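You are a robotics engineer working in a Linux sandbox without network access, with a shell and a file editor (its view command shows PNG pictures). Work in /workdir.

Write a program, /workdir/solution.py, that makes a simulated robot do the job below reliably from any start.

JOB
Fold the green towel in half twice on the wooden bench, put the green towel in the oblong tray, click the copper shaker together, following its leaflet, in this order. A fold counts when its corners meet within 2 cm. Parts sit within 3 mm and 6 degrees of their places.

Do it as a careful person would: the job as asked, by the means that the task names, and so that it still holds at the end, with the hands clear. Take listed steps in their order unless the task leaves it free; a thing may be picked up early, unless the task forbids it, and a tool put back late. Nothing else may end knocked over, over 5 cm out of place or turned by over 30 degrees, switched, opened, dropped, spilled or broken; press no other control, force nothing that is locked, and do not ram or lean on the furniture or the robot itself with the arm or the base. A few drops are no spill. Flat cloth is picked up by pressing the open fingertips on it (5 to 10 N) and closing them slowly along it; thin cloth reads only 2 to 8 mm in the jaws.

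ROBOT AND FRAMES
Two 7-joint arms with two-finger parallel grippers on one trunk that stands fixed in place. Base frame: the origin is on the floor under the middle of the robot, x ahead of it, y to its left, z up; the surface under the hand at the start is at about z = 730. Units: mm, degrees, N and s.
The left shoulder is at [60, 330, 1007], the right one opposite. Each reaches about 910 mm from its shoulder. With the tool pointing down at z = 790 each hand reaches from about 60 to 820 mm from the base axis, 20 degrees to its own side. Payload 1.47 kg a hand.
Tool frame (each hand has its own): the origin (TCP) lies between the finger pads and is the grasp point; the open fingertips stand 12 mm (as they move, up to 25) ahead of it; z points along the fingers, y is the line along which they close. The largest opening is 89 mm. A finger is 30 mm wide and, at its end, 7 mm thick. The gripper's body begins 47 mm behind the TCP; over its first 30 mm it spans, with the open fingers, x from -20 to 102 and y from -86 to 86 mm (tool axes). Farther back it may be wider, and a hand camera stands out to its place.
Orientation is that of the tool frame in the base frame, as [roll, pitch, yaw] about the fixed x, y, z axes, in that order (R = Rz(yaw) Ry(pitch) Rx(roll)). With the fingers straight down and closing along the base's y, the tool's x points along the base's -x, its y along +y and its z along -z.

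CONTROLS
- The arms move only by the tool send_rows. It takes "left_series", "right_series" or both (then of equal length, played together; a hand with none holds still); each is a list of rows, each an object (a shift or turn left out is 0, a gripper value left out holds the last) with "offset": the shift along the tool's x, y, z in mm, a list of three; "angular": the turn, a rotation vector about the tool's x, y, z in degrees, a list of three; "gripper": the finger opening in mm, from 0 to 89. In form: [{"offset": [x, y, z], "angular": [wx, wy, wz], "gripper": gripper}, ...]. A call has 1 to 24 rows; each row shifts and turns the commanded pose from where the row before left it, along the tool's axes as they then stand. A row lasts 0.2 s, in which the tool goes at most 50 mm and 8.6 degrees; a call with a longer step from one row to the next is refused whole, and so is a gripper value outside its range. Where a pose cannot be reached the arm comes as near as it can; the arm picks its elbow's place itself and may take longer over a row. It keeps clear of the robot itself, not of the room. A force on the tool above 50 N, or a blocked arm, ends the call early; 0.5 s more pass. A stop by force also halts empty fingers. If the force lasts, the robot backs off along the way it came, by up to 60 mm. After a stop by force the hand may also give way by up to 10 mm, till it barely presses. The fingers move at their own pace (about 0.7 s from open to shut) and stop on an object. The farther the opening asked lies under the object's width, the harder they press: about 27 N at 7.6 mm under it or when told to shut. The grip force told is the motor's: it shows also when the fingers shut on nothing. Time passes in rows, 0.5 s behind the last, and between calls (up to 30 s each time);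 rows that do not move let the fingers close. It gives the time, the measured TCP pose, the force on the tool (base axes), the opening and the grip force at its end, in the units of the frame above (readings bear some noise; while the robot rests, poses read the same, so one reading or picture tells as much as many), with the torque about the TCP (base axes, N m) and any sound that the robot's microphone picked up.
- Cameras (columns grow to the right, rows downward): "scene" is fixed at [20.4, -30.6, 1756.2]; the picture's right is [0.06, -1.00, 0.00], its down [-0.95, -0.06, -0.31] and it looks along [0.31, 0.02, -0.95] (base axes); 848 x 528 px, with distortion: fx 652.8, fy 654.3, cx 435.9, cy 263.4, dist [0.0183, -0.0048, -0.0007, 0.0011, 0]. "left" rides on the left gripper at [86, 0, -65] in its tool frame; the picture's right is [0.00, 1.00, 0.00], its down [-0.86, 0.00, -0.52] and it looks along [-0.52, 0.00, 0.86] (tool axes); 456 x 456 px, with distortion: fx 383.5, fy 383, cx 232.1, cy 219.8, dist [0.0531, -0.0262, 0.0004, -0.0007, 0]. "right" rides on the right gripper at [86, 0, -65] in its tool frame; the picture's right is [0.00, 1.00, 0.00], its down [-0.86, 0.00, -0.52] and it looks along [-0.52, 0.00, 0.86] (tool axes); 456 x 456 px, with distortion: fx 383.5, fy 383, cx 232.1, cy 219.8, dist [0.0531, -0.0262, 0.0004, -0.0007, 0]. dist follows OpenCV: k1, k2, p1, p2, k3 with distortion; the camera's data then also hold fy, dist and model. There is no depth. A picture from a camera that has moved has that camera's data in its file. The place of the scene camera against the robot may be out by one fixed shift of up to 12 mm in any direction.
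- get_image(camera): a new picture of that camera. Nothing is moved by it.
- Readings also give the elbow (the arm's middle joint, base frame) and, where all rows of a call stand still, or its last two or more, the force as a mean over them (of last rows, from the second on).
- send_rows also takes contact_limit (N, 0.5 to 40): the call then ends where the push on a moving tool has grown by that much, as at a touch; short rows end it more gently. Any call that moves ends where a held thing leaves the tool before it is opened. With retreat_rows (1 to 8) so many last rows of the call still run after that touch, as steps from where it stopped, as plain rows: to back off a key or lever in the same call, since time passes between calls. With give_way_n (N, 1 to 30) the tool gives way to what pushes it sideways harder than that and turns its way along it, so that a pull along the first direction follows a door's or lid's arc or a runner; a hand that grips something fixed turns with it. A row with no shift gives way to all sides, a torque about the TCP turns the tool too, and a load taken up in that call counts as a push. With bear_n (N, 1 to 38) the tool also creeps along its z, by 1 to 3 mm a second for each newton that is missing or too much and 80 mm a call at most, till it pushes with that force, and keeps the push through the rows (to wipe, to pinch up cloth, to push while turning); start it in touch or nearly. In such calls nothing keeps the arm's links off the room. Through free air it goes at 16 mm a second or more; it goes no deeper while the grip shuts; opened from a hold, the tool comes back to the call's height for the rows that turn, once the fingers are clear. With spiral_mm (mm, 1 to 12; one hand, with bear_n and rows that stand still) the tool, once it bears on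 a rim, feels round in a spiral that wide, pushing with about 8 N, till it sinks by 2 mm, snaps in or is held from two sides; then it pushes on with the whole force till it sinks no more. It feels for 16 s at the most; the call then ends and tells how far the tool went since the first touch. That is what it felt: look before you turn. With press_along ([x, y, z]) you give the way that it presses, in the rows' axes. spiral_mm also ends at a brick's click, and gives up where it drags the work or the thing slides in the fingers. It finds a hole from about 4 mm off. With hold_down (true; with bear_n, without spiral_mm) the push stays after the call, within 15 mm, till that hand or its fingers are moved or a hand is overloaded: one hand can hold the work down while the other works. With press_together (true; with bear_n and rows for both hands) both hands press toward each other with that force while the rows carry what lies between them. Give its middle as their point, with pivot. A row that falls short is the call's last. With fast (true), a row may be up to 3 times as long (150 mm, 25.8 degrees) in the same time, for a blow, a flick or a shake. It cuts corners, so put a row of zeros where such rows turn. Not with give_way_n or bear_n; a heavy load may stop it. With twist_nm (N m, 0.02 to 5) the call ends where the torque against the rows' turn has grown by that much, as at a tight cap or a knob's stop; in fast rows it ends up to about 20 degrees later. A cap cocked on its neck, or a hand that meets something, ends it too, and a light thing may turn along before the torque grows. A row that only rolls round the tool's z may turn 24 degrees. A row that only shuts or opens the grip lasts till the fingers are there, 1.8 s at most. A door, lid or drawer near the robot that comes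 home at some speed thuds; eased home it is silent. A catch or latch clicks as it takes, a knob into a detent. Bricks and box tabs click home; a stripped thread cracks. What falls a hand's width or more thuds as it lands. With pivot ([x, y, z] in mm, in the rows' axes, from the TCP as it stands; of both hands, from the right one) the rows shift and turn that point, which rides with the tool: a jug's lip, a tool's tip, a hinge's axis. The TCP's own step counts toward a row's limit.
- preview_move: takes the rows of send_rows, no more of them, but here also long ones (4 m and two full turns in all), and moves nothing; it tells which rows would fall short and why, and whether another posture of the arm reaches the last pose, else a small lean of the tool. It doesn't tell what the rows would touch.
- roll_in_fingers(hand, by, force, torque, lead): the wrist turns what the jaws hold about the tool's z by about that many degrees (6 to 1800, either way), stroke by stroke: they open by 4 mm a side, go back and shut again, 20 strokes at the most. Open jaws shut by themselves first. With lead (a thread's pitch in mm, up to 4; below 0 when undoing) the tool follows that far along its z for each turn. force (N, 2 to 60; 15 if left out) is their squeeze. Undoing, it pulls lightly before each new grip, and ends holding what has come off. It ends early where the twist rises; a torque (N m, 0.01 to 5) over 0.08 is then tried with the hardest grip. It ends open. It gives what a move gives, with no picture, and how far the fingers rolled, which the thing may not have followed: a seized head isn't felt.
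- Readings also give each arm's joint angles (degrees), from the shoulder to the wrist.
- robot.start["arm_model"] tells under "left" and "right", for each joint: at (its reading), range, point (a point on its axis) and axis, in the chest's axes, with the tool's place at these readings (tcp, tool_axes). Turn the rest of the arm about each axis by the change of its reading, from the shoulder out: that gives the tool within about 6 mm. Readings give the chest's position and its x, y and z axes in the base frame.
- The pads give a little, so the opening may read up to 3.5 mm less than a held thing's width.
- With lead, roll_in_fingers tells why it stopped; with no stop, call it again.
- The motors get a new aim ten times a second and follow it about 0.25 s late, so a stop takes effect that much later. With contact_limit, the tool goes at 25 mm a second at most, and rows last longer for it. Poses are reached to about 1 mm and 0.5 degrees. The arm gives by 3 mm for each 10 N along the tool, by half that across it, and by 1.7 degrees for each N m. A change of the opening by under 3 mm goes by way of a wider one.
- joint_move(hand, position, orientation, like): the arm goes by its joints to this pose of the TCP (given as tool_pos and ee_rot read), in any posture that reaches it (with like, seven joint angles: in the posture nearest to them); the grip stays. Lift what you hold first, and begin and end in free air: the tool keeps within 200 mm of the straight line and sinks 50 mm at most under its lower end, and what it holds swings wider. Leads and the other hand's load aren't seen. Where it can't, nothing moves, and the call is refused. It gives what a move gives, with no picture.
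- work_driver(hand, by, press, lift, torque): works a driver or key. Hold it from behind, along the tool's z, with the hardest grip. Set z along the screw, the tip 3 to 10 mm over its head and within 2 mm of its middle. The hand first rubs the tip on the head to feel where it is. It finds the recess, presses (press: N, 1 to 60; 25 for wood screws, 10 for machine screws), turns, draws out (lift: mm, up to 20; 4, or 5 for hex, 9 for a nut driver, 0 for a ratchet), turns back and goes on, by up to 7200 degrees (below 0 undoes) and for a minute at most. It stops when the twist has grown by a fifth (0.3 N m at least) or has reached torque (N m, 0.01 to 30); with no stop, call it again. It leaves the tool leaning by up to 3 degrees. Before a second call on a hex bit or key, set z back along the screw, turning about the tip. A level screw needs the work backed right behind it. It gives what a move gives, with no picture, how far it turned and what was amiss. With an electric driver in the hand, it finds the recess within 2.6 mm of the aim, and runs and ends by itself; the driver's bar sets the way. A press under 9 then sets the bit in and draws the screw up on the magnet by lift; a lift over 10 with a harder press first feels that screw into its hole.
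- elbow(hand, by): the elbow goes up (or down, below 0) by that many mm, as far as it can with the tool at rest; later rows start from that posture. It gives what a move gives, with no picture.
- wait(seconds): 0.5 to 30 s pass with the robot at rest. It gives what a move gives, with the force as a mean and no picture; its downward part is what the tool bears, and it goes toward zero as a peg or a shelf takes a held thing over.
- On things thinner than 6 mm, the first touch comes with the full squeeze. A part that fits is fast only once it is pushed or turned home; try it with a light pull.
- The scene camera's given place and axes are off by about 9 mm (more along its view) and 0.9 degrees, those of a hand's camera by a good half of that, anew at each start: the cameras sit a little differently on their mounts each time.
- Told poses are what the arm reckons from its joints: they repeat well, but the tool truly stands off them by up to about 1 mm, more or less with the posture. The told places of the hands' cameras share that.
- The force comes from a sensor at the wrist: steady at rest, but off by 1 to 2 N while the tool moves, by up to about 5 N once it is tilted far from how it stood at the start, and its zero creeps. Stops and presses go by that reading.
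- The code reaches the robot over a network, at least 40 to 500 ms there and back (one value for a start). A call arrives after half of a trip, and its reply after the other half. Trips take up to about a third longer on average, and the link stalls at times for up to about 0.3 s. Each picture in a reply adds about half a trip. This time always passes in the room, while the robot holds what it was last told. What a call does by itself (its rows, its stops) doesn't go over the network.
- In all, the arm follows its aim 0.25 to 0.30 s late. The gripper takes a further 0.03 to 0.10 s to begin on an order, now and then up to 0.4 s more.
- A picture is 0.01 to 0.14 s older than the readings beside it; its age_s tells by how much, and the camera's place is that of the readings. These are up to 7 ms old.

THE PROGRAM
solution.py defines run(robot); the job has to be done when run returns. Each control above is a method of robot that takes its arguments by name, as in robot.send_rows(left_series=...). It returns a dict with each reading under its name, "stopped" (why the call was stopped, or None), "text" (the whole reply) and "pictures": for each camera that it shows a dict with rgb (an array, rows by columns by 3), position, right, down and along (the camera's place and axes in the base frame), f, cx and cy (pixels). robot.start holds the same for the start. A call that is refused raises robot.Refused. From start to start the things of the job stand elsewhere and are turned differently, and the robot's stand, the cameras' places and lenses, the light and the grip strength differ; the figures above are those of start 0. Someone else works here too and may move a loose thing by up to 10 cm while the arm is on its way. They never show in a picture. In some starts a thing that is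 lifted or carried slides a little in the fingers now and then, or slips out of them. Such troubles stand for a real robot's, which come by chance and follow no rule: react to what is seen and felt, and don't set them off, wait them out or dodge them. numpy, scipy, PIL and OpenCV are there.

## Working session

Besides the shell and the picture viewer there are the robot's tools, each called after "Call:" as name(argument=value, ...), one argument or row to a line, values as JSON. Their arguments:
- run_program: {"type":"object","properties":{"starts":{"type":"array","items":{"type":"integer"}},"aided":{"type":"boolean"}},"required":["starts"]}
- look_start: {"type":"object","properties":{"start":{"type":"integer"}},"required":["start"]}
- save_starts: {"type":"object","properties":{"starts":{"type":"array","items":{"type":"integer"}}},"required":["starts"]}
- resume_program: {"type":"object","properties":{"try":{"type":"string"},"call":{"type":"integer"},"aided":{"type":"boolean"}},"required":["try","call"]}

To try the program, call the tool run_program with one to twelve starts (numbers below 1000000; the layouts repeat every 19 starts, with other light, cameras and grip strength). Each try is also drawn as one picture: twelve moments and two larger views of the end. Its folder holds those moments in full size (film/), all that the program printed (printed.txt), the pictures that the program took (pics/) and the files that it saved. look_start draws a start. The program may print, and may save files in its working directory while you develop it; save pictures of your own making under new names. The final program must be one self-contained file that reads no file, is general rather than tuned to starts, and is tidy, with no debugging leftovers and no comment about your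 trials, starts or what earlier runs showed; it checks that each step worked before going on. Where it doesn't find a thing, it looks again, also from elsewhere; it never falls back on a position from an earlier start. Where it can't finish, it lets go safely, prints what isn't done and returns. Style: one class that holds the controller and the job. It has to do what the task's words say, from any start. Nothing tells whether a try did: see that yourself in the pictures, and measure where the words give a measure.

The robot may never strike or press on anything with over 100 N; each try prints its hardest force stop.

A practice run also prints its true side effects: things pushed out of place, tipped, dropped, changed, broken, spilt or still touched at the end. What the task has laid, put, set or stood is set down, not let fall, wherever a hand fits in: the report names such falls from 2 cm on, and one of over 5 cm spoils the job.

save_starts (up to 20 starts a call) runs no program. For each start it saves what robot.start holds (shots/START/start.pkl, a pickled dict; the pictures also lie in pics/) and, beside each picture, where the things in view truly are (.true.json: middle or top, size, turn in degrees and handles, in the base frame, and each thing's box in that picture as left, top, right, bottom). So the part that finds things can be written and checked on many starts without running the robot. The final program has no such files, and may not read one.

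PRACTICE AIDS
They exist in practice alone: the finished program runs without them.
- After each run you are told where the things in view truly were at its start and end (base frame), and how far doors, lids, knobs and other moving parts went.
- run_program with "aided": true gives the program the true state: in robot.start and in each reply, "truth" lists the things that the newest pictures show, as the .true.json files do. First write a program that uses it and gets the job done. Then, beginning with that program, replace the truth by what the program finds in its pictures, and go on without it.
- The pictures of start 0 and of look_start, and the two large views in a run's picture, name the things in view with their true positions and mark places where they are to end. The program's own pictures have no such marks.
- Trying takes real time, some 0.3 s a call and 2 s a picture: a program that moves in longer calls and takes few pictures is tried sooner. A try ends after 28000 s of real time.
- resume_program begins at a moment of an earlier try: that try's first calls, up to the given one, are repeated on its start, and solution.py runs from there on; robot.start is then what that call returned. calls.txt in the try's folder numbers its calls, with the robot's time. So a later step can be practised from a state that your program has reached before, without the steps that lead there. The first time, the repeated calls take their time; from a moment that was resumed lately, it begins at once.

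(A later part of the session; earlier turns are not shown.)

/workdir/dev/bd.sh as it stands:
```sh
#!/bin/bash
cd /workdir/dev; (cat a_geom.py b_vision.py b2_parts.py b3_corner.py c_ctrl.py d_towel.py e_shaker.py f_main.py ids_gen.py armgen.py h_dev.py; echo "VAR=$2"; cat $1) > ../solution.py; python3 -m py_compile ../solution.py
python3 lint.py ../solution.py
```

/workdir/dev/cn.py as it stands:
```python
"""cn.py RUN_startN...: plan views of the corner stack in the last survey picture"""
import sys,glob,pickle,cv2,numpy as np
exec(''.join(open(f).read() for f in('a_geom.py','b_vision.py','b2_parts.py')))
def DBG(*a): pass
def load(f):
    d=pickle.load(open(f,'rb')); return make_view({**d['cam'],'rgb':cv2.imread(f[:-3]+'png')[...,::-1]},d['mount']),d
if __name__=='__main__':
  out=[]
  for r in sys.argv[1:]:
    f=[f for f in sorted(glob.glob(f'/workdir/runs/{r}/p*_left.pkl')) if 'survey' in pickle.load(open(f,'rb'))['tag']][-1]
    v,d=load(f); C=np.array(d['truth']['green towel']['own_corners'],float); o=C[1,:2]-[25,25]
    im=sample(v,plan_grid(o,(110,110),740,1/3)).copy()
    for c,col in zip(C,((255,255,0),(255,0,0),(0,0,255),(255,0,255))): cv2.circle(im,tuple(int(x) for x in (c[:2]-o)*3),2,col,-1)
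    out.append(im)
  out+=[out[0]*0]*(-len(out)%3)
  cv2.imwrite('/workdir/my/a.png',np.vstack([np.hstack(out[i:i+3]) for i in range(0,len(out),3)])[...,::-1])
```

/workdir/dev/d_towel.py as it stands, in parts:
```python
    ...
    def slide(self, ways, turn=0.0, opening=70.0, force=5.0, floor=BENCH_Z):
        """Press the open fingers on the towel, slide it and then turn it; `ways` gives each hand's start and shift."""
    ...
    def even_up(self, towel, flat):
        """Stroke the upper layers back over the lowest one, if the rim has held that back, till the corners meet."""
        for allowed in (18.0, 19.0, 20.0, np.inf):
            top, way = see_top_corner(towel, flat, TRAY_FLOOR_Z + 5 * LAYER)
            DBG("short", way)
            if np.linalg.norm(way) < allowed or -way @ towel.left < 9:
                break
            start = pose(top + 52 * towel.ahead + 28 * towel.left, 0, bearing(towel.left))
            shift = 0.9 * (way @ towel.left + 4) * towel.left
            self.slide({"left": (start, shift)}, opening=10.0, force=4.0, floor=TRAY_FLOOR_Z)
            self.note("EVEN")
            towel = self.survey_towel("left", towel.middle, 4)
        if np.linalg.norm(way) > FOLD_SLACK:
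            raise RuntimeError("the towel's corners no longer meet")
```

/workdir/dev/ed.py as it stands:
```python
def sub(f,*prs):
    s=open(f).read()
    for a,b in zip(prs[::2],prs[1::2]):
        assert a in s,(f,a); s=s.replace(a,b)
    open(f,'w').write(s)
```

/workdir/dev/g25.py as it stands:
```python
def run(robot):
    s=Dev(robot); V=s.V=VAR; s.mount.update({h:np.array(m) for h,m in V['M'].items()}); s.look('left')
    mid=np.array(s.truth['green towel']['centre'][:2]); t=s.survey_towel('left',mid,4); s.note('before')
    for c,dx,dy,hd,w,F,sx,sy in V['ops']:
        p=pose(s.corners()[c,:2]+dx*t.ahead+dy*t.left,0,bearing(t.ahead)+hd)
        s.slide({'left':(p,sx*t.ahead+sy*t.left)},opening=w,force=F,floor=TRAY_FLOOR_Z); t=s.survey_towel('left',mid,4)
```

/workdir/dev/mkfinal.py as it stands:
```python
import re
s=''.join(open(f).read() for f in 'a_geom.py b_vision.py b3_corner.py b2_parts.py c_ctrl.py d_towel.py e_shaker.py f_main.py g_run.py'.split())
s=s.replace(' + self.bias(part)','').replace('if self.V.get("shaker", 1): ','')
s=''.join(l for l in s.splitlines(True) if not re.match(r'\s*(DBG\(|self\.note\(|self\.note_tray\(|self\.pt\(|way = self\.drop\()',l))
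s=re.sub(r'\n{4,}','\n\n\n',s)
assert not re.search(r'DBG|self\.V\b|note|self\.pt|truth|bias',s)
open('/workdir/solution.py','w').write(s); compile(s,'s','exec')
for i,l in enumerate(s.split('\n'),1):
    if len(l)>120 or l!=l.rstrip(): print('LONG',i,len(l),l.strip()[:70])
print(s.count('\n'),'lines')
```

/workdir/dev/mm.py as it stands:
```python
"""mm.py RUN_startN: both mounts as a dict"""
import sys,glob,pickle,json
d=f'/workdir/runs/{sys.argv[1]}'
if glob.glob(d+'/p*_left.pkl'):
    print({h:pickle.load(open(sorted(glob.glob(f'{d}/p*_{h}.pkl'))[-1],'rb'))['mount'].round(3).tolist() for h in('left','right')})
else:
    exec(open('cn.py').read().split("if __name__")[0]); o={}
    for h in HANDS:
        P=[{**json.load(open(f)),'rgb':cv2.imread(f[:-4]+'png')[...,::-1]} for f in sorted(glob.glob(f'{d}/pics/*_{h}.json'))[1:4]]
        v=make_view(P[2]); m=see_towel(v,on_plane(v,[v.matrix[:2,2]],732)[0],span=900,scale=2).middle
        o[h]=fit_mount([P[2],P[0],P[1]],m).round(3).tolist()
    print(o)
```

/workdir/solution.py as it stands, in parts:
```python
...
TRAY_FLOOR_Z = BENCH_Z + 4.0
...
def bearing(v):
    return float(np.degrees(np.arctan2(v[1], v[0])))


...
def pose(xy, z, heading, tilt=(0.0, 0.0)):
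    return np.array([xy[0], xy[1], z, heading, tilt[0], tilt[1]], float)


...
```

```bash
cd /workdir; sed -n 994,1290p solution.py
```

```text
    # ------------------------------------------------------------ finding the shaker's parts

    def find_parts(self, top, around):
        """Look for the shaker, built up to `top`, and the parts to come; gives the next one's tilt and bearing."""
        wanted = PARTS[PARTS.index(top):]
        self.places, best, lie = {}, 0.5, (0, 0.0)
        for shift in ((0, 0), (0, 250), (0, -250), (-100, 100)):
            spot = np.asarray(around) + shift
            out = self.azimuth("right", spot)
            views = [make_view(self.view_from_above("right", spot, height, out + turn, slant), self.mount["right"])
                     for height, turn, slant in ((400, -110, 27.0), (480, 0, 0.0), (400, 110, 27.0))]
            if not len(self.leaflet):
                self.leaflet = see_leaflet(views[1], spot)
            self.places = {**see_parts(views, wanted[:1] + wanted[2:], top, spot, 330, 0.5), **self.places}
            for part in wanted[1:2]:
                score, tilt, toward, *place = see_lie(views, part, spot, 330)
                if score > best:
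                    best, lie, self.places[part.name] = score, (tilt, toward), np.array(place)
            if top.name in self.places and (best > 0.72 or top == PARTS[-1]):
                break
        return lie

    def overhead(self, part, stacked, heading):
        """The pose that has the right hand's camera straight above the part."""
        p = pose((0, 0), 0, heading, lean(heading, 14.0))
        camera = at_height(self.places[part.name], BENCH_Z + max(outline_rings(part, stacked)[-1, 1] + 190, 255))
        p[:3] = camera - axes(p) @ CAMERA_PLACE
        return p

    def sight(self, part, stacked, heading):
        """Take the part's exact place from overhead; gives that view, or None if the part is no longer there."""
        self.rise(["right"], CLEAR)
        self.swing("right", self.overhead(part, stacked, heading))
        view = self.look("right")
        found = see_parts([view], [part], part if stacked else None, self.places[part.name], 15, 0.6)
        place, share = fit_lip(view, part, (found or self.places)[part.name], part.seat * stacked)
        if share < (0.45 if found else 0.6):
            return None
        self.places[part.name] = place
        return view

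    def is_between_fingers(self, part):
        return bool(see_parts([self.look("right")], [part], None, self.where("right")[:2], 6, 0.35))

    def is_over_shaker(self):
        """Whether the boot's black wall shows where it must if the shaker stands under the right hand."""
        view, here = self.look("right"), self.where("right")
        wall = here[:2] + PARTS[0].size / 2 * direction(here[3] + np.arange(-60, 61, 10)).T
        return sample(view, at_height(wall, BENCH_Z + 12)[None], colour_maps(view)["black"]).mean() > 0.45

    def obstacles(self, top, held=None):
        """Points on the leaflet, on the shaker as built up to `top`, and on the loose parts but the held one."""
        points = [at_height(self.leaflet[::4] + [0.35 * up, 0.0], BENCH_Z + up) for up in range(0, 241, 40)]
        for part in PARTS:
            if part.name in self.places and part != held:
                height = outline_rings(part, part == top)[-1, 1]
                points += [at_height(self.places[part.name] + part.size / 2 * circle(16), BENCH_Z + up)
                           for up in np.linspace(0, height, 5)]
        return np.concatenate(points)

    # ------------------------------------------------------------ handling the shaker's parts

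    def holds(self, part, slack=5.0):
        return abs(self.width("right") - part.size) < slack and self.state["right_grasp_force"] > 5

    def settle(self, p):
        """Bring the right hand to the pose, and once or twice more if it stops beside it."""
        for _ in range(3):
            if not self.move({"right": [(p, None)]}, step=20):
                return False
            if distance(self.where("right"), p) < 0.6:
                break
        return True

    def lower(self, p, step=2.0, force=4.0):
        """Take the right hand gently toward the pose; True if it meets something on the way."""
        before = self.state["right_force"][2]
        free = self.move({"right": [(p, None)]}, step=step, contact_limit=force)
        return not free or self.state["right_force"][2] - before > 2.5

    def pick(self, part, grasp, upright):
        """Come down to the pose and grip the part; False if it is not in the hand then."""
        self.move({"right": [(pose(grasp, BENCH_Z + CLEAR, grasp[3], grasp[4:]), part.size + 18)]})
        if self.lower(shifted(grasp, z=15), 20) or self.lower(grasp, 5) or not self.settle(grasp):
            return False
        if upright and not self.is_between_fingers(part):
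            return False
        self.move({"right": [(self.where("right"), part.size + gap) for gap in (4, -20, -20)]})
        return self.holds(part, 5.0 if upright else 13.0)

    def let_go(self, part):
        """Open the right hand a little wider than the part and take it straight up."""
        self.grip(["right"], part.size + 18)
        self.rise(["right"], CLEAR)

    def choose_grasp(self, part, top, failed):
        """The upright grasp with most room at the part and at the shaker, and that room."""
        here, there, points = self.places[part.name], self.places[top.name], self.obstacles(top, part)
        out, z = self.azimuth("right", (here + there) / 2), BENCH_Z + part.hold + tips(part.size)

        def merit(heading):
            gaps = (room(pose(here, z, heading), part.size + 18, points),
                    room(pose(there, z + part.seat, heading), part.size + 18, self.obstacles(top, top)))
            wrist = min(distance(place - 100 * direction(heading), self.shoulder["right"]) for place in (here, there))
            tried = sum(abs(wrap(heading - other, 180)) < 30 for other in failed)
            return 4 * min(*gaps, 8) + 2 * min(*gaps, 30) + min(wrist, 220) / 2 - 20 * tried - abs(heading - out) / 15

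        for heading in sorted(out + np.arange(-140, 141, 10), key=merit, reverse=True) + [out]:
            if all(self.posture("right", self.overhead(thing, thing == top, heading))[1] < 2 for thing in (part, top)):
                break
        return pose(here, z, heading), room(pose(here, z, heading), part.size + 18, points)

    def stand_aside(self, part, top, tilt, toward, clearing):
        """Set a fallen or hemmed-in part down in the clear, turned as far toward upright as the hand can.

        The hand takes it with the camera dipped and sets it down with the camera raised, pointing across
        the arm, which keeps the wrist off the bench. Gives the bearing of its top, should it still lie.
        """
        here, points = self.places[part.name], self.obstacles(top, part)
        out, opening = self.azimuth("right", here), part.size + 18
        headings = toward + np.array([0, -20, 20, 180, 160, 200]) if tilt % 180 else out + np.arange(-150, 151, 15)
        wanted = max((tilt - rest for rest in (0,) + part.rests if 0 < tilt - rest <= 100), default=min(tilt, 100))
        plans = []
        for heading in headings:
            askew = abs(wrap(heading - toward)) if tilt % 180 else 0.0
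            for dip in (0, 14, 21, 28):
                turn = wanted if askew < 90 and dip + RAISE >= wanted else 0
                grasp = waist_grasp(part, tilt, here, heading, -dip)
                gap = room(grasp, opening, points)
                cost = dip / 4 + abs(wrap(askew, 180)) / 2 + abs(wrap(heading - out)) / 30
                if abs(wrap(heading - out)) < 165:
                    plans.append((5 * min(gap, 5) + min(gap, 20) + turn / 3 - cost, grasp, dip, turn, askew > 90))
        plans.sort(key=lambda plan: -plan[0])
        _, grasp, dip, turn, backward = next((p for p in plans if self.posture("right", p[1])[1] < 2), plans[0])
        rests = [waist_grasp(part, tilt - turn, spot, self.azimuth("right", spot) - 85, turn - dip)
                 for spot in clearing + [(x, y) for y in (-100, -50, 0, 50) for x in (-40, 20)]]
        rest = max(rests, key=lambda p: min(room(p, opening, points), 40)
                   - abs(distance(p, self.shoulder["right"]) - 530) / 5)

        self.rise(["right"])
        self.swing("right", pose(grasp, BENCH_Z + 220, grasp[3], grasp[4:]))
        level = grasp[2] + max(outline_rings(top, True)[-1, 1] + 15, 55)
        way = [shifted(grasp, z=8), pose(grasp, level, grasp[3]), pose(rest, level, rest[3]), shifted(rest, z=40)]
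        if self.pick(part, grasp, False):
            self.move({"right": [(p, None) for p in way]}, step=20)
            if self.holds(part, 13.0):
                self.lower(shifted(self.where("right"), z=rest[2] - 15 - self.where("right")[2]), 3.0, 3.0)
        self.let_go(part)
        return rest[3] + 180 * backward

    def insert(self, part, top, grasp):
        """Carry the held part over the shaker and lower it into its seat; False if it has not gone in."""
        rim = pose(self.places[top.name], grasp[2] + outline_rings(top, True)[-1, 1], grasp[3])
        lifted, high = shifted(grasp, z=55), max(rim[2] + 16, grasp[2] + 55)
        beside = shifted(lifted, unit((rim - grasp)[:2]) * max(distance(grasp, rim) - 90, 0))
        if min(room(p, part.size, self.obstacles(top, part)) for p in np.linspace(lifted, beside, 8)) < 15:
            beside = lifted
        way = [shifted(grasp, z=8), lifted, beside, pose(beside, high, rim[3]), pose(rim, high, rim[3])]
        if not (self.move({"right": [(p, None) for p in way]}, step=20) and self.holds(part)):
            return False
        if high > rim[2] + 20 and self.lower(shifted(rim, z=16), 10):
            return False
        if not (self.settle(shifted(rim, z=12)) and self.is_over_shaker()):
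            return False
        snaps = self.snaps
        if not (self.lower(shifted(rim, z=-20)) and self.holds(part)):
            return False
        seated = max(self.where("right")[2], rim[2]) - 4.5
        if self.where("right")[2] > seated and self.snaps == snaps:
            self.move({"right": [(self.where("right"), None)] * 6}, bear_n=9, spiral_mm=4)
        return self.snaps > snaps or self.where("right")[2] <= seated and self.holds(part)

    def put_back(self, part, grasp):
        """Set the part down where it came from, if the hand still holds it, and take the hand away."""
        here = self.where("right")
        if self.holds(part, 13.0) and here[2] > grasp[2] + 2:
            self.move({"right": [(pose(p, max(here[2] + 25, grasp[2] + 60), here[3]), None) for p in (here, grasp)]},
                      step=20)
            if self.holds(part, 13.0) and not self.lower(shifted(grasp, z=20), 10):
                self.lower(shifted(grasp, z=-4))
        self.let_go(part)

    def press_home(self, part, heading, snaps):
        """Press on the part till it snaps, if it is one that does; True if its top then stands where it should."""
        level = BENCH_Z + outline_rings(part, True)[-1, 1] + tips(10)
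        p = pose(self.places[part.name], level, heading)
        self.grip(["right"], 10)
        self.move({"right": [(pose(p, BENCH_Z + CLEAR, heading), None)]})
        if self.settle(shifted(p, z=16)) and self.is_over_shaker() and self.lower(shifted(p, z=-6)):
            for force in (18, 28, 36) if part.snaps else (6,):
                self.move({"right": [(self.where("right"), None)] * 10}, bear_n=force)
                if self.snaps > snaps:
                    break
        miss = self.where("right")[2] - level
        self.rise(["right"], CLEAR)
        return abs(miss) < 3 and (self.snaps > snaps or not part.snaps)

    # ------------------------------------------------------------ the shaker's steps

    def bring_part(self, part, top, around, clearing):
        """Get the part into its seat on the shaker that is built up to `top`; gives the hand's heading there."""
        failed, stand, lie, laid = [], None, (0, 0.0), None
        for attempt in range(12):
            stand = self.places.get(top.name, stand)
            if attempt or not {part.name, top.name} <= set(self.places):
                lie = self.find_parts(top, around)
            if failed and not lie[0] and distance(self.places.get(part.name, stand), stand) < 6:
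                # It has slipped from the fingers and is not on the bench: it may have fallen into its seat.
                self.places[part.name] = self.places.get(top.name, stand)
                if self.sight(part, True, failed[-1]):
                    return failed[-1]
                del self.places[part.name]
            if not {part.name, top.name} <= set(self.places):
                raise RuntimeError(f"the {top.name} and the {part.name} are not both seen")
            grasp, gap = self.choose_grasp(part, top, failed)
            if not lie[0] and gap > 2:
                view = self.sight(top, True, grasp[3]) and self.sight(part, False, grasp[3])
                if view and part.marked not in (None, is_marked(view, part, self.places[part.name])):
                    lie = (180, 0.0)
                else:
                    grasp[:2] = self.places[part.name]
                    if view and self.pick(part, grasp, True) and self.insert(part, top, grasp):
                        self.places[part.name] = self.where("right")[:2]
                        self.let_go(part)
                        return grasp[3]
                    self.put_back(part, grasp)
                    failed.append(grasp[3])
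                    continue
            if part.marked is not None and laid is not None:
                # Its outline is the same from both ends: the top is the one toward which it was laid.
                lie = (lie[0], laid + wrap(lie[1] - laid, 180))
            laid = self.stand_aside(part, top, *lie, clearing)
        raise RuntimeError(f"the {part.name} does not go into its place")

    def build_shaker(self, around, clearing):
        self.park("left")
        self.places = {}
        for top, part in zip(PARTS, PARTS[1:]):
            snaps = self.snaps
            heading = self.bring_part(part, top, around, clearing)
            self.places.pop(top.name, None)
            for attempt in range(3):
                if attempt and not self.sight(part, True, heading):
                    self.find_parts(part, around)
                if top == PARTS[0] or part.name in self.places and self.press_home(part, heading, snaps):
                    break
            else:
                raise RuntimeError(f"the {part.name} does not sit home")

    # ------------------------------------------------------------ the job

    def do(self):
        self.rise(HANDS, 330)
        self.park("right")
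        self.park("left")
        middle = self.find_towel()
        self.calibrate("left", middle)
        self.find_tray(middle + [0.0, 330.0])
        self.park("left")
        self.calibrate("right", middle)
        beside = middle - [0.0, 345.0]
        self.find_parts(PARTS[0], beside)
        towel = self.survey_towel("right", middle, 1)
        bench_edge = see_bench_edge(towel)
        towel = self.draw_near(towel, bench_edge)
        freed = self.free_towel(towel)
        flat = self.flatten(freed)
        strip = self.first_fold(flat, creased=freed is not towel)
        towel = self.second_fold(self.make_room(strip, bench_edge))
        self.left_to_do.pop(0)
        self.even_up(self.lay_in_tray(self.turn_to_tray(towel)), flat)
        self.left_to_do.pop(0)
        self.build_shaker(beside, middle)
        self.left_to_do.pop(0)

    def stand_clear(self):
        """Let go of whatever is held, close above where it rests, and take both hands away."""
        for hand in HANDS:
            if self.state[hand + "_grasp_force"] > 2:
                here = self.where(hand)
                self.move({hand: [(pose(here, BENCH_Z + 8 + tips(self.width(hand)), here[3]), None)]},
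                          step=5, contact_limit=4.0)
                self.grip([hand], min(self.width(hand) + 18, OPEN))
        for hand in HANDS:
            self.park(hand)


def run(robot):
    job = Job(robot)
    try:
        job.do()
    except (RuntimeError, robot.Refused) as trouble:
        print(f"Stopped, as {trouble}. Not done: {', '.join(job.left_to_do)}.")
    job.stand_clear()
```

```bash
cd /workdir/dev; python3 - <<'E'
s=open('mkfinal.py').read()
s=s.replace("assert not","s=re.sub(r'\\n+(# -{20}|class Job)',r'\\n\\n\\n\\1',s); s=re.sub(r'\\n{3,}(    )',r'\\n\\n\\1',s)\nassert not")
open('mkfinal.py','w').write(s)
E
python3 mkfinal.py; diff ../solution.py final_110.py; python3 -m pycodestyle --max-line-length=120 ../solution.py 2>&1 | head; ./bd.sh g25.py "dict(M=$(python3 mm.py 103_start104),ops=[(2,45,28,90,10,16,0,-22)])"
```

```text
1288 lines
127d126
< 
518d516
< 
651a650
> 
python3.13: No module named pycodestyle
```

Call:
resume_program(
  try="104_start104",
  call=150,
  aided=true,
)

```text
start 104: the program ran to its end; ended at 305 s after 12 calls; force stops 0; side effects: none; picture: runs/111_start104/film.png
truly, at the start (base frame, mm): green towel middle [534.0, 84.0, 731.0], its own corners [[697.0, 295.0, 731.0], [397.0, 305.0, 731.0], [378.0, -117.0, 731.0], [678.0, -127.0, 732.0]], 100% lying open; wooden bench top [649.0, -201.0, 730.0], turned 90.0 degrees; shaker boot middle [574.0, -214.0, 739.0], turned 88.0 degrees; shaker tin middle [545.0, -310.0, 774.0], turned -145.0 degrees; strainer middle [430.0, -239.0, 737.0], turned 93.0 degrees; shaker dome middle [692.0, -240.0, 751.0], turned 143.0 degrees; shaker cap middle [414.0, -318.0, 739.0], turned 138.0 degrees; blue box inner wall middle [528.0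, -401.0, 731.0], turned to 0.0 degrees (shut 90.0, open 0.0); blue box wall top middle [528.0, -428.0, 731.0], turned to -0.0 degrees (shut 90.0, open 0.0); blue box front wall middle [528.0, -455.0, 731.0], turned to -0.0 degrees (shut 90.0, open 0.0); brandy middle [712.0, -379.0, 739.0], turned -90.0 degrees; blue box left front ear middle [644.0, -454.0, 731.0], turned to -0.0 degrees (shut 90.0, open 0.0); blue box right front ear middle [413.0, -454.0, 731.0], turned to -0.0 degrees (shut 90.0, open 0.0); curacao middle [712.0, -484.0, 739.0], turned -90.0 degrees; blue box middle [528.0, -566.0, 731.0], turned -180.0 degrees; blue box left side middle [644.0, -566.0, 731.0], turned to 0.0 degrees (shut 90.0, open 0.0)
truly, at the end (base frame, mm): green towel middle [558.0, 395.0, 742.0], its own corners [[456.0, 334.0, 737.0], [464.0, 314.0, 735.0], [465.0, 326.0, 741.0], [453.0, 335.0, 740.0]], 26% lying open; wooden bench top [649.0, -201.0, 730.0], turned 90.0 degrees; tray top [560.0, 409.0, 734.0], turned -90.0 degrees; shaker boot middle [574.0, -214.0, 739.0], turned 88.0 degrees; shaker tin middle [545.0, -310.0, 774.0], turned -145.0 degrees; strainer middle [430.0, -239.0, 737.0], turned 93.0 degrees; shaker dome middle [692.0, -240.0, 751.0], turned 143.0 degrees; shaker cap middle [414.0, -318.0, 739.0], turned 138.0 degrees; oblong tray middle [560.0, 409.0, 740.0], turned -90.0 degrees; ring handle middle [505.0, 630.0, 760.0], turned 90.0 degrees; green shot cup middle [590.0, 630.0, 758.0], turned 90.0 degrees; blue box right front ear middle [413.0, -454.0, 731.0], turned to -0.0 degrees (shut 90.0, open 0.0); blue box right side middle [413.0, -566.0, 731.0], turned to 0.0 degrees (shut 90.0, open 0.0); yellow shot cup middle [670.0, 630.0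, 758.0], turned 90.0 degrees; blue shot cup middle [590.0, 705.0, 758.0], turned 90.0 degrees; blue box front wall middle [528.0, -455.0, 731.0], turned to -0.0 degrees (shut 90.0, open 0.0)
truly, parts that move: blue box inner wall turns from 90 (shut) to 0 (open) degrees: 0 at the start, 0 to 0 on the way, 0 at the end; blue box wall top turns from 90 (shut) to 0 (open) degrees: -0 at the start, -0 to -0 on the way, -0 at the end; blue box front wall turns from 90 (shut) to 0 (open) degrees: -0 at the start, -0 to -0 on the way, -0 at the end; blue box left front ear turns from 90 (shut) to 0 (open) degrees: -0 at the start, -0 to -0 on the way, -0 at the end; blue box right front ear turns from 90 (shut) to 0 (open) degrees: -0 at the start, -0 to -0 on the way, -0 at the end; blue box left side turns from 90 (shut) to 0 (open) degrees: 0 at the start, 0 to 0 on the way, 0 at the end; blue box right side turns from 90 (shut) to 0 (open) degrees: 0 at the start, 0 to 0 on the way, 0 at the end; blue box right back ear turns from 90 (shut) to 0 (open) degrees: 0 at the start, 0 to 0 on the way, 0 at the end
```

```bash
cd /workdir/dev; ./bd.sh g25.py "dict(M=$(python3 mm.py 103_start104),ops=[(2,45,30,90,10,10,0,-32)])"
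```

```text
(no output)
```

Call:
resume_program(
  try="104_start104",
  call=150,
  aided=true,
)

```text
start 104: the program ran to its end; ended at 305 s after 11 calls; force stops 0; side effects: none; picture: runs/112_start104/film.png
truly, at the start (base frame, mm): green towel middle [534.0, 84.0, 731.0], its own corners [[697.0, 295.0, 731.0], [397.0, 305.0, 731.0], [378.0, -117.0, 731.0], [678.0, -127.0, 732.0]], 100% lying open; wooden bench top [649.0, -201.0, 730.0], turned 90.0 degrees; shaker boot middle [574.0, -214.0, 739.0], turned 88.0 degrees; shaker tin middle [545.0, -310.0, 774.0], turned -145.0 degrees; strainer middle [430.0, -239.0, 737.0], turned 93.0 degrees; shaker dome middle [692.0, -240.0, 751.0], turned 143.0 degrees; shaker cap middle [414.0, -318.0, 739.0], turned 138.0 degrees; blue box inner wall middle [528.0, -401.0, 731.0], turned to 0.0 degrees (shut 90.0, open 0.0); blue box wall top middle [528.0, -428.0, 731.0], turned to -0.0 degrees (shut 90.0, open 0.0); blue box front wall middle [528.0, -455.0, 731.0], turned to -0.0 degrees (shut 90.0, open 0.0); brandy middle [712.0, -379.0, 739.0], turned -90.0 degrees; blue box left front ear middle [644.0, -454.0, 731.0], turned to -0.0 degrees (shut 90.0, open 0.0); blue box right front ear middle [413.0, -454.0, 731.0], turned to -0.0 degrees (shut 90.0, open 0.0); curacao middle [712.0, -484.0, 739.0], turned -90.0 degrees; blue box middle [528.0, -566.0, 731.0], turned -180.0 degrees; blue box left side middle [644.0, -566.0, 731.0], turned to 0.0 degrees (shut 90.0, open 0.0)
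truly, at the end (base frame, mm): green towel middle [557.0, 390.0, 742.0], its own corners [[456.0, 325.0, 737.0], [463.0, 314.0, 735.0], [466.0, 315.0, 738.0], [453.0, 326.0, 739.0]], 25% lying open; wooden bench top [649.0, -201.0, 730.0], turned 90.0 degrees; tray top [560.0, 409.0, 734.0], turned -90.0 degrees; shaker boot middle [574.0, -214.0, 739.0], turned 88.0 degrees; shaker tin middle [545.0, -310.0, 774.0], turned -145.0 degrees; strainer middle [430.0, -239.0, 737.0], turned 93.0 degrees; shaker dome middle [692.0, -240.0, 751.0], turned 143.0 degrees; shaker cap middle [414.0, -318.0, 739.0], turned 138.0 degrees; oblong tray middle [560.0, 409.0, 740.0], turned -90.0 degrees; ring handle middle [505.0, 630.0, 760.0], turned 90.0 degrees; green shot cup middle [590.0, 630.0, 758.0], turned 90.0 degrees; blue box right front ear middle [413.0, -454.0, 731.0], turned to -0.0 degrees (shut 90.0, open 0.0); blue box right side middle [413.0, -566.0, 731.0], turned to 0.0 degrees (shut 90.0, open 0.0); yellow shot cup middle [670.0, 630.0, 758.0], turned 90.0 degrees; blue shot cup middle [590.0, 705.0, 758.0], turned 90.0 degrees; blue box front wall middle [528.0, -455.0, 731.0], turned to -0.0 degrees (shut 90.0, open 0.0)
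truly, parts that move: blue box inner wall turns from 90 (shut) to 0 (open) degrees: 0 at the start, 0 to 0 on the way, 0 at the end; blue box wall top turns from 90 (shut) to 0 (open) degrees: -0 at the start, -0 to -0 on the way, -0 at the end; blue box front wall turns from 90 (shut) to 0 (open) degrees: -0 at the start, -0 to -0 on the way, -0 at the end; blue box left front ear turns from 90 (shut) to 0 (open) degrees: -0 at the start, -0 to -0 on the way, -0 at the end; blue box right front ear turns from 90 (shut) to 0 (open) degrees: -0 at the start, -0 to -0 on the way, -0 at the end; blue box left side turns from 90 (shut) to 0 (open) degrees: 0 at the start, 0 to 0 on the way, 0 at the end; blue box right side turns from 90 (shut) to 0 (open) degrees: 0 at the start, 0 to 0 on the way, 0 at the end; blue box right back ear turns from 90 (shut) to 0 (open) degrees: 0 at the start, 0 to 0 on the way, 0 at the end
```

```bash
cd /workdir/dev; python3 - <<'E'
from ed import sub
sub('d_towel.py','''            start = pose(top + 52 * towel.ahead + 28 * towel.left, 0, bearing(towel.left))
            shift = 0.9 * (way @ towel.left + 4) * towel.left
            self.slide({"left": (start, shift)}, opening=10.0, force=4.0, floor=TRAY_FLOOR_Z)''','''            start = pose(top + 45 * towel.ahead + 30 * towel.left, 0, bearing(towel.left))
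            shift = (way @ towel.left - 1) * towel.left
            self.slide({"left": (start, shift)}, opening=10.0, force=10.0, floor=TRAY_FLOOR_Z)''')
E
python3 mkfinal.py; python3 lint.py ../solution.py; python3 mock.py 32 057 | tail -3; cp ../solution.py final_113.py; diff final_110.py final_113.py
```

```text
1288 lines
Stopped, as the tin does not go into its place. Not done: clicking the shaker together.
mock calls 428
126a127
> 
516a518
> 
651d652
< 
987,989c988,990
<             start = pose(top + 52 * towel.ahead + 28 * towel.left, 0, bearing(towel.left))
<             shift = 0.9 * (way @ towel.left + 4) * towel.left
<             self.slide({"left": (start, shift)}, opening=10.0, force=4.0, floor=TRAY_FLOOR_Z)
---
>             start = pose(top + 45 * towel.ahead + 30 * towel.left, 0, bearing(towel.left))
>             shift = (way @ towel.left - 1) * towel.left
>             self.slide({"left": (start, shift)}, opening=10.0, force=10.0, floor=TRAY_FLOOR_Z)
```

Call:
run_program(
  starts=[137,138,139,140,141,142,143,144,145,146,147,148],
)

```text
start 137: the program ran to its end; ended at 395 s after 227 calls; force stops 0; side effects: none; picture: runs/113_start137/film.png
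truly, at the start (base frame, mm): green towel middle [455.0, 29.0, 731.0], its own corners [[613.0, 244.0, 731.0], [312.0, 247.0, 731.0], [304.0, -176.0, 731.0], [604.0, -179.0, 732.0]], 100% lying open; wooden bench top [549.0, -251.0, 730.0], turned 90.0 degrees; shaker boot middle [462.0, -243.0, 739.0], turned 174.0 degrees; shaker tin middle [525.0, -385.0, 774.0], turned 73.0 degrees; strainer middle [342.0, -294.0, 737.0], turned 156.0 degrees; shaker dome middle [570.0, -266.0, 751.0], turned 119.0 degrees; shaker cap middle [361.0, -215.0, 739.0], turned -96.0 degrees; blue box inner wall middle [428.0, -451.0, 731.0], turned to 0.0 degrees (shut 90.0, open 0.0); shaker leaflet middle [737.0, -161.0, 863.0], turned -89.0 degrees; blue box wall top middle [428.0, -478.0, 731.0], turned to -0.0 degrees (shut 90.0, open 0.0); blue box front wall middle [428.0, -505.0, 731.0], turned to -0.0 degrees (shut 90.0, open 0.0); brandy middle [612.0, -430.0, 739.0], turned -90.0 degrees; blue box left front ear middle [544.0, -504.0, 731.0], turned to -0.0 degrees (shut 90.0, open 0.0); blue box right front ear middle [313.0, -504.0, 731.0], turned to -0.0 degrees (shut 90.0, open 0.0); curacao middle [612.0, -535.0, 739.0], turned -90.0 degrees; blue box middle [428.0, -616.0, 731.0], turned -180.0 degrees
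truly, at the end (base frame, mm): green towel middle [429.0, 360.0, 741.0], its own corners [[322.0, 302.0, 737.0], [328.0, 303.0, 735.0], [327.0, 300.0, 741.0], [323.0, 296.0, 738.0]], 25% lying open; wooden bench top [549.0, -251.0, 730.0], turned 90.0 degrees; tray top [427.0, 360.0, 734.0], turned -93.0 degrees; shaker boot middle [465.0, -243.0, 739.0], turned 175.0 degrees; shaker tin middle [467.0, -243.0, 778.0], turned 72.0 degrees; shaker dome middle [467.0, -243.0, 833.0], turned 118.0 degrees; shaker cap middle [467.0, -243.0, 853.0], turned -96.0 degrees; blue box right front ear middle [313.0, -504.0, 731.0], turned to -0.0 degrees (shut 90.0, open 0.0); ring handle middle [405.0, 580.0, 760.0], turned 90.0 degrees; blue box wall top middle [428.0, -478.0, 731.0], turned to -0.0 degrees (shut 90.0, open 0.0); blue box inner wall middle [428.0, -451.0, 731.0], turned to 0.0 degrees (shut 90.0, open 0.0); blue box front wall middle [428.0, -505.0, 731.0], turned to -0.0 degrees (shut 90.0, open 0.0); blue box right side middle [313.0, -616.0, 731.0], turned to 0.0 degrees (shut 90.0, open 0.0); oblong tray middle [427.0, 360.0, 740.0], turned -93.0 degrees; green shot cup middle [490.0, 580.0, 758.0], turned 90.0 degrees; blue box middle [428.0, -616.0, 731.0], turned -180.0 degrees
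truly, parts that move: blue box inner wall turns from 90 (shut) to 0 (open) degrees: 0 at the start, 0 to 0 on the way, 0 at the end; blue box wall top turns from 90 (shut) to 0 (open) degrees: -0 at the start, -0 to -0 on the way, -0 at the end; blue box front wall turns from 90 (shut) to 0 (open) degrees: -0 at the start, -0 to -0 on the way, -0 at the end; blue box left front ear turns from 90 (shut) to 0 (open) degrees: -0 at the start, -0 to -0 on the way, -0 at the end; blue box right front ear turns from 90 (shut) to 0 (open) degrees: -0 at the start, -0 to -0 on the way, -0 at the end; blue box right side turns from 90 (shut) to 0 (open) degrees: 0 at the start, 0 to 0 on the way, 0 at the end; blue box left side turns from 90 (shut) to 0 (open) degrees: 0 at the start, 0 to 0 on the way, 0 at the end

start 138: the program ran to its end; ended at 391 s after 220 calls; force stops 0; side effects: none; picture: runs/113_start138/film.png
truly, at the start (base frame, mm): green towel middle [517.0, 37.0, 731.0], its own corners [[670.0, 255.0, 731.0], [370.0, 252.0, 731.0], [370.0, -171.0, 731.0], [670.0, -168.0, 732.0]], 100% lying open; wooden bench top [599.0, -251.0, 730.0], turned 90.0 degrees; tray top [504.0, 363.0, 734.0], turned -89.0 degrees; shaker boot middle [503.0, -258.0, 739.0], turned 57.0 degrees; shaker tin middle [540.0, -371.0, 774.0], turned 102.0 degrees; strainer middle [405.0, -259.0, 737.0], turned -152.0 degrees; shaker dome middle [603.0, -280.0, 751.0], turned 75.0 degrees; shaker cap middle [369.0, -358.0, 739.0], turned -136.0 degrees; blue box inner wall middle [478.0, -451.0, 731.0], turned to 0.0 degrees (shut 90.0, open 0.0); blue box right front ear middle [363.0, -504.0, 731.0], turned to -0.0 degrees (shut 90.0, open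 0.0); blue box wall top middle [478.0, -478.0, 731.0], turned to -0.0 degrees (shut 90.0, open 0.0); blue box front wall middle [478.0, -505.0, 731.0], turned to -0.0 degrees (shut 90.0, open 0.0); oblong tray middle [504.0, 363.0, 740.0], turned -89.0 degrees; shaker leaflet middle [783.0, -135.0, 863.0], turned -86.0 degrees; blue box right side middle [363.0, -616.0, 731.0], turned to 0.0 degrees (shut 90.0, open 0.0); blue box left front ear middle [594.0, -504.0, 731.0], turned to -0.0 degrees (shut 90.0, open 0.0)
truly, at the end (base frame, mm): green towel middle [507.0, 369.0, 742.0], its own corners [[407.0, 307.0, 737.0], [408.0, 310.0, 735.0], [402.0, 308.0, 742.0], [402.0, 304.0, 739.0]], 24% lying open; wooden bench top [599.0, -251.0, 730.0], turned 90.0 degrees; tray top [504.0, 366.0, 734.0], turned -90.0 degrees; shaker boot middle [505.0, -257.0, 739.0], turned 57.0 degrees; shaker tin middle [506.0, -257.0, 778.0], turned 103.0 degrees; shaker dome middle [506.0, -257.0, 833.0], turned 75.0 degrees; shaker cap middle [506.0, -257.0, 853.0], turned -135.0 degrees; blue box right front ear middle [363.0, -504.0, 731.0], turned to -0.0 degrees (shut 90.0, open 0.0); ring handle middle [455.0, 580.0, 760.0], turned 90.0 degrees; blue box right side middle [363.0, -616.0, 731.0], turned to 0.0 degrees (shut 90.0, open 0.0); blue box wall top middle [478.0, -478.0, 731.0], turned to -0.0 degrees (shut 90.0, open 0.0); blue box inner wall middle [478.0, -451.0, 731.0], turned to 0.0 degrees (shut 90.0, open 0.0); blue box front wall middle [478.0, -505.0, 731.0], turned to -0.0 degrees (shut 90.0, open 0.0); oblong tray middle [504.0, 366.0, 740.0], turned -90.0 degrees; blue box middle [478.0, -616.0, 731.0], turned -180.0 degrees; green shot cup middle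 [540.0, 580.0, 758.0], turned 90.0 degrees
truly, parts that move: blue box inner wall turns from 90 (shut) to 0 (open) degrees: 0 at the start, 0 to 0 on the way, 0 at the end; blue box right front ear turns from 90 (shut) to 0 (open) degrees: -0 at the start, -0 to -0 on the way, -0 at the end; blue box wall top turns from 90 (shut) to 0 (open) degrees: -0 at the start, -0 to -0 on the way, -0 at the end; blue box front wall turns from 90 (shut) to 0 (open) degrees: -0 at the start, -0 to -0 on the way, -0 at the end; blue box right side turns from 90 (shut) to 0 (open) degrees: 0 at the start, 0 to 0 on the way, 0 at the end; blue box left front ear turns from 90 (shut) to 0 (open) degrees: -0 at the start, -0 to -0 on the way, -0 at the end; blue box right back ear turns from 90 (shut) to 0 (open) degrees: 0 at the start, 0 to 0 on the way, 0 at the end; blue box left side turns from 90 (shut) to 0 (open) degrees: 0 at the start, 0 to 0 on the way, 0 at the end

start 139: the program ran to its end; ended at 425 s after 221 calls; force stops 0; side effects: none; picture: runs/113_start139/film.png
truly, at the start (base frame, mm): green towel middle [421.0, 38.0, 731.0], its own corners [[579.0, 252.0, 731.0], [279.0, 256.0, 731.0], [270.0, -167.0, 731.0], [569.0, -170.0, 732.0]], 100% lying open; wooden bench top [499.0, -251.0, 730.0], turned 90.0 degrees; shaker boot middle [387.0, -353.0, 739.0], turned 180.0 degrees; shaker tin middle [287.0, -370.0, 774.0], turned 55.0 degrees; strainer middle [227.0, -257.0, 737.0], turned 58.0 degrees; shaker dome middle [480.0, -324.0, 751.0], turned -130.0 degrees; shaker cap middle [328.0, -254.0, 739.0], turned 73.0 degrees; blue box inner wall middle [378.0, -451.0, 731.0], turned to 0.0 degrees (shut 90.0, open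 0.0); shaker leaflet middle [678.0, -150.0, 863.0], turned -91.0 degrees; blue box wall top middle [378.0, -478.0, 731.0], turned to -0.0 degrees (shut 90.0, open 0.0); brandy middle [562.0, -430.0, 739.0], turned -90.0 degrees; blue box front wall middle [378.0, -505.0, 731.0], turned to -0.0 degrees (shut 90.0, open 0.0); blue box left front ear middle [494.0, -504.0, 731.0], turned to -0.0 degrees (shut 90.0, open 0.0); blue box right front ear middle [263.0, -504.0, 731.0], turned to -0.0 degrees (shut 90.0, open 0.0); curacao middle [562.0, -535.0, 739.0], turned -90.0 degrees; blue box middle [378.0, -616.0, 731.0], turned -180.0 degrees
truly, at the end (base frame, mm): green towel middle [392.0, 376.0, 741.0], its own corners [[287.0, 314.0, 737.0], [291.0, 315.0, 735.0], [292.0, 314.0, 742.0], [285.0, 312.0, 740.0]], 25% lying open; wooden bench top [499.0, -251.0, 730.0], turned 90.0 degrees; tray top [390.0, 373.0, 734.0], turned -92.0 degrees; shaker boot middle [391.0, -353.0, 739.0], turned -180.0 degrees; shaker tin middle [392.0, -353.0, 778.0], turned 54.0 degrees; shaker dome middle [392.0, -353.0, 833.0], turned -131.0 degrees; shaker cap middle [392.0, -353.0, 853.0], turned 72.0 degrees; ring handle middle [355.0, 580.0, 760.0], turned 90.0 degrees; blue box right front ear middle [263.0, -504.0, 731.0], turned to -0.0 degrees (shut 90.0, open 0.0); blue box wall top middle [378.0, -478.0, 731.0], turned to -0.0 degrees (shut 90.0, open 0.0); blue box inner wall middle [378.0, -451.0, 731.0], turned to 0.0 degrees (shut 90.0, open 0.0); blue box front wall middle [378.0, -505.0, 731.0], turned to -0.0 degrees (shut 90.0, open 0.0); oblong tray middle [390.0, 373.0, 740.0], turned -92.0 degrees; green shot cup middle [440.0, 580.0, 758.0], turned 90.0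 degrees; blue box right side middle [263.0, -616.0, 731.0], turned to 0.0 degrees (shut 90.0, open 0.0); blue box middle [378.0, -616.0, 731.0], turned -180.0 degrees
truly, parts that move: blue box inner wall turns from 90 (shut) to 0 (open) degrees: 0 at the start, 0 to 0 on the way, 0 at the end; blue box wall top turns from 90 (shut) to 0 (open) degrees: -0 at the start, -0 to -0 on the way, -0 at the end; blue box front wall turns from 90 (shut) to 0 (open) degrees: -0 at the start, -0 to -0 on the way, -0 at the end; blue box left front ear turns from 90 (shut) to 0 (open) degrees: -0 at the start, -0 to -0 on the way, -0 at the end; blue box right front ear turns from 90 (shut) to 0 (open) degrees: -0 at the start, -0 to -0 on the way, -0 at the end; blue box right side turns from 90 (shut) to 0 (open) degrees: 0 at the start, 0 to 0 on the way, 0 at the end; blue box left side turns from 90 (shut) to 0 (open) degrees: 0 at the start, 0 to 0 on the way, 0 at the end

start 140: the program ran to its end; ended at 674 s after 326 calls; force stops 0; side effects: none; picture: runs/113_start140/film.png
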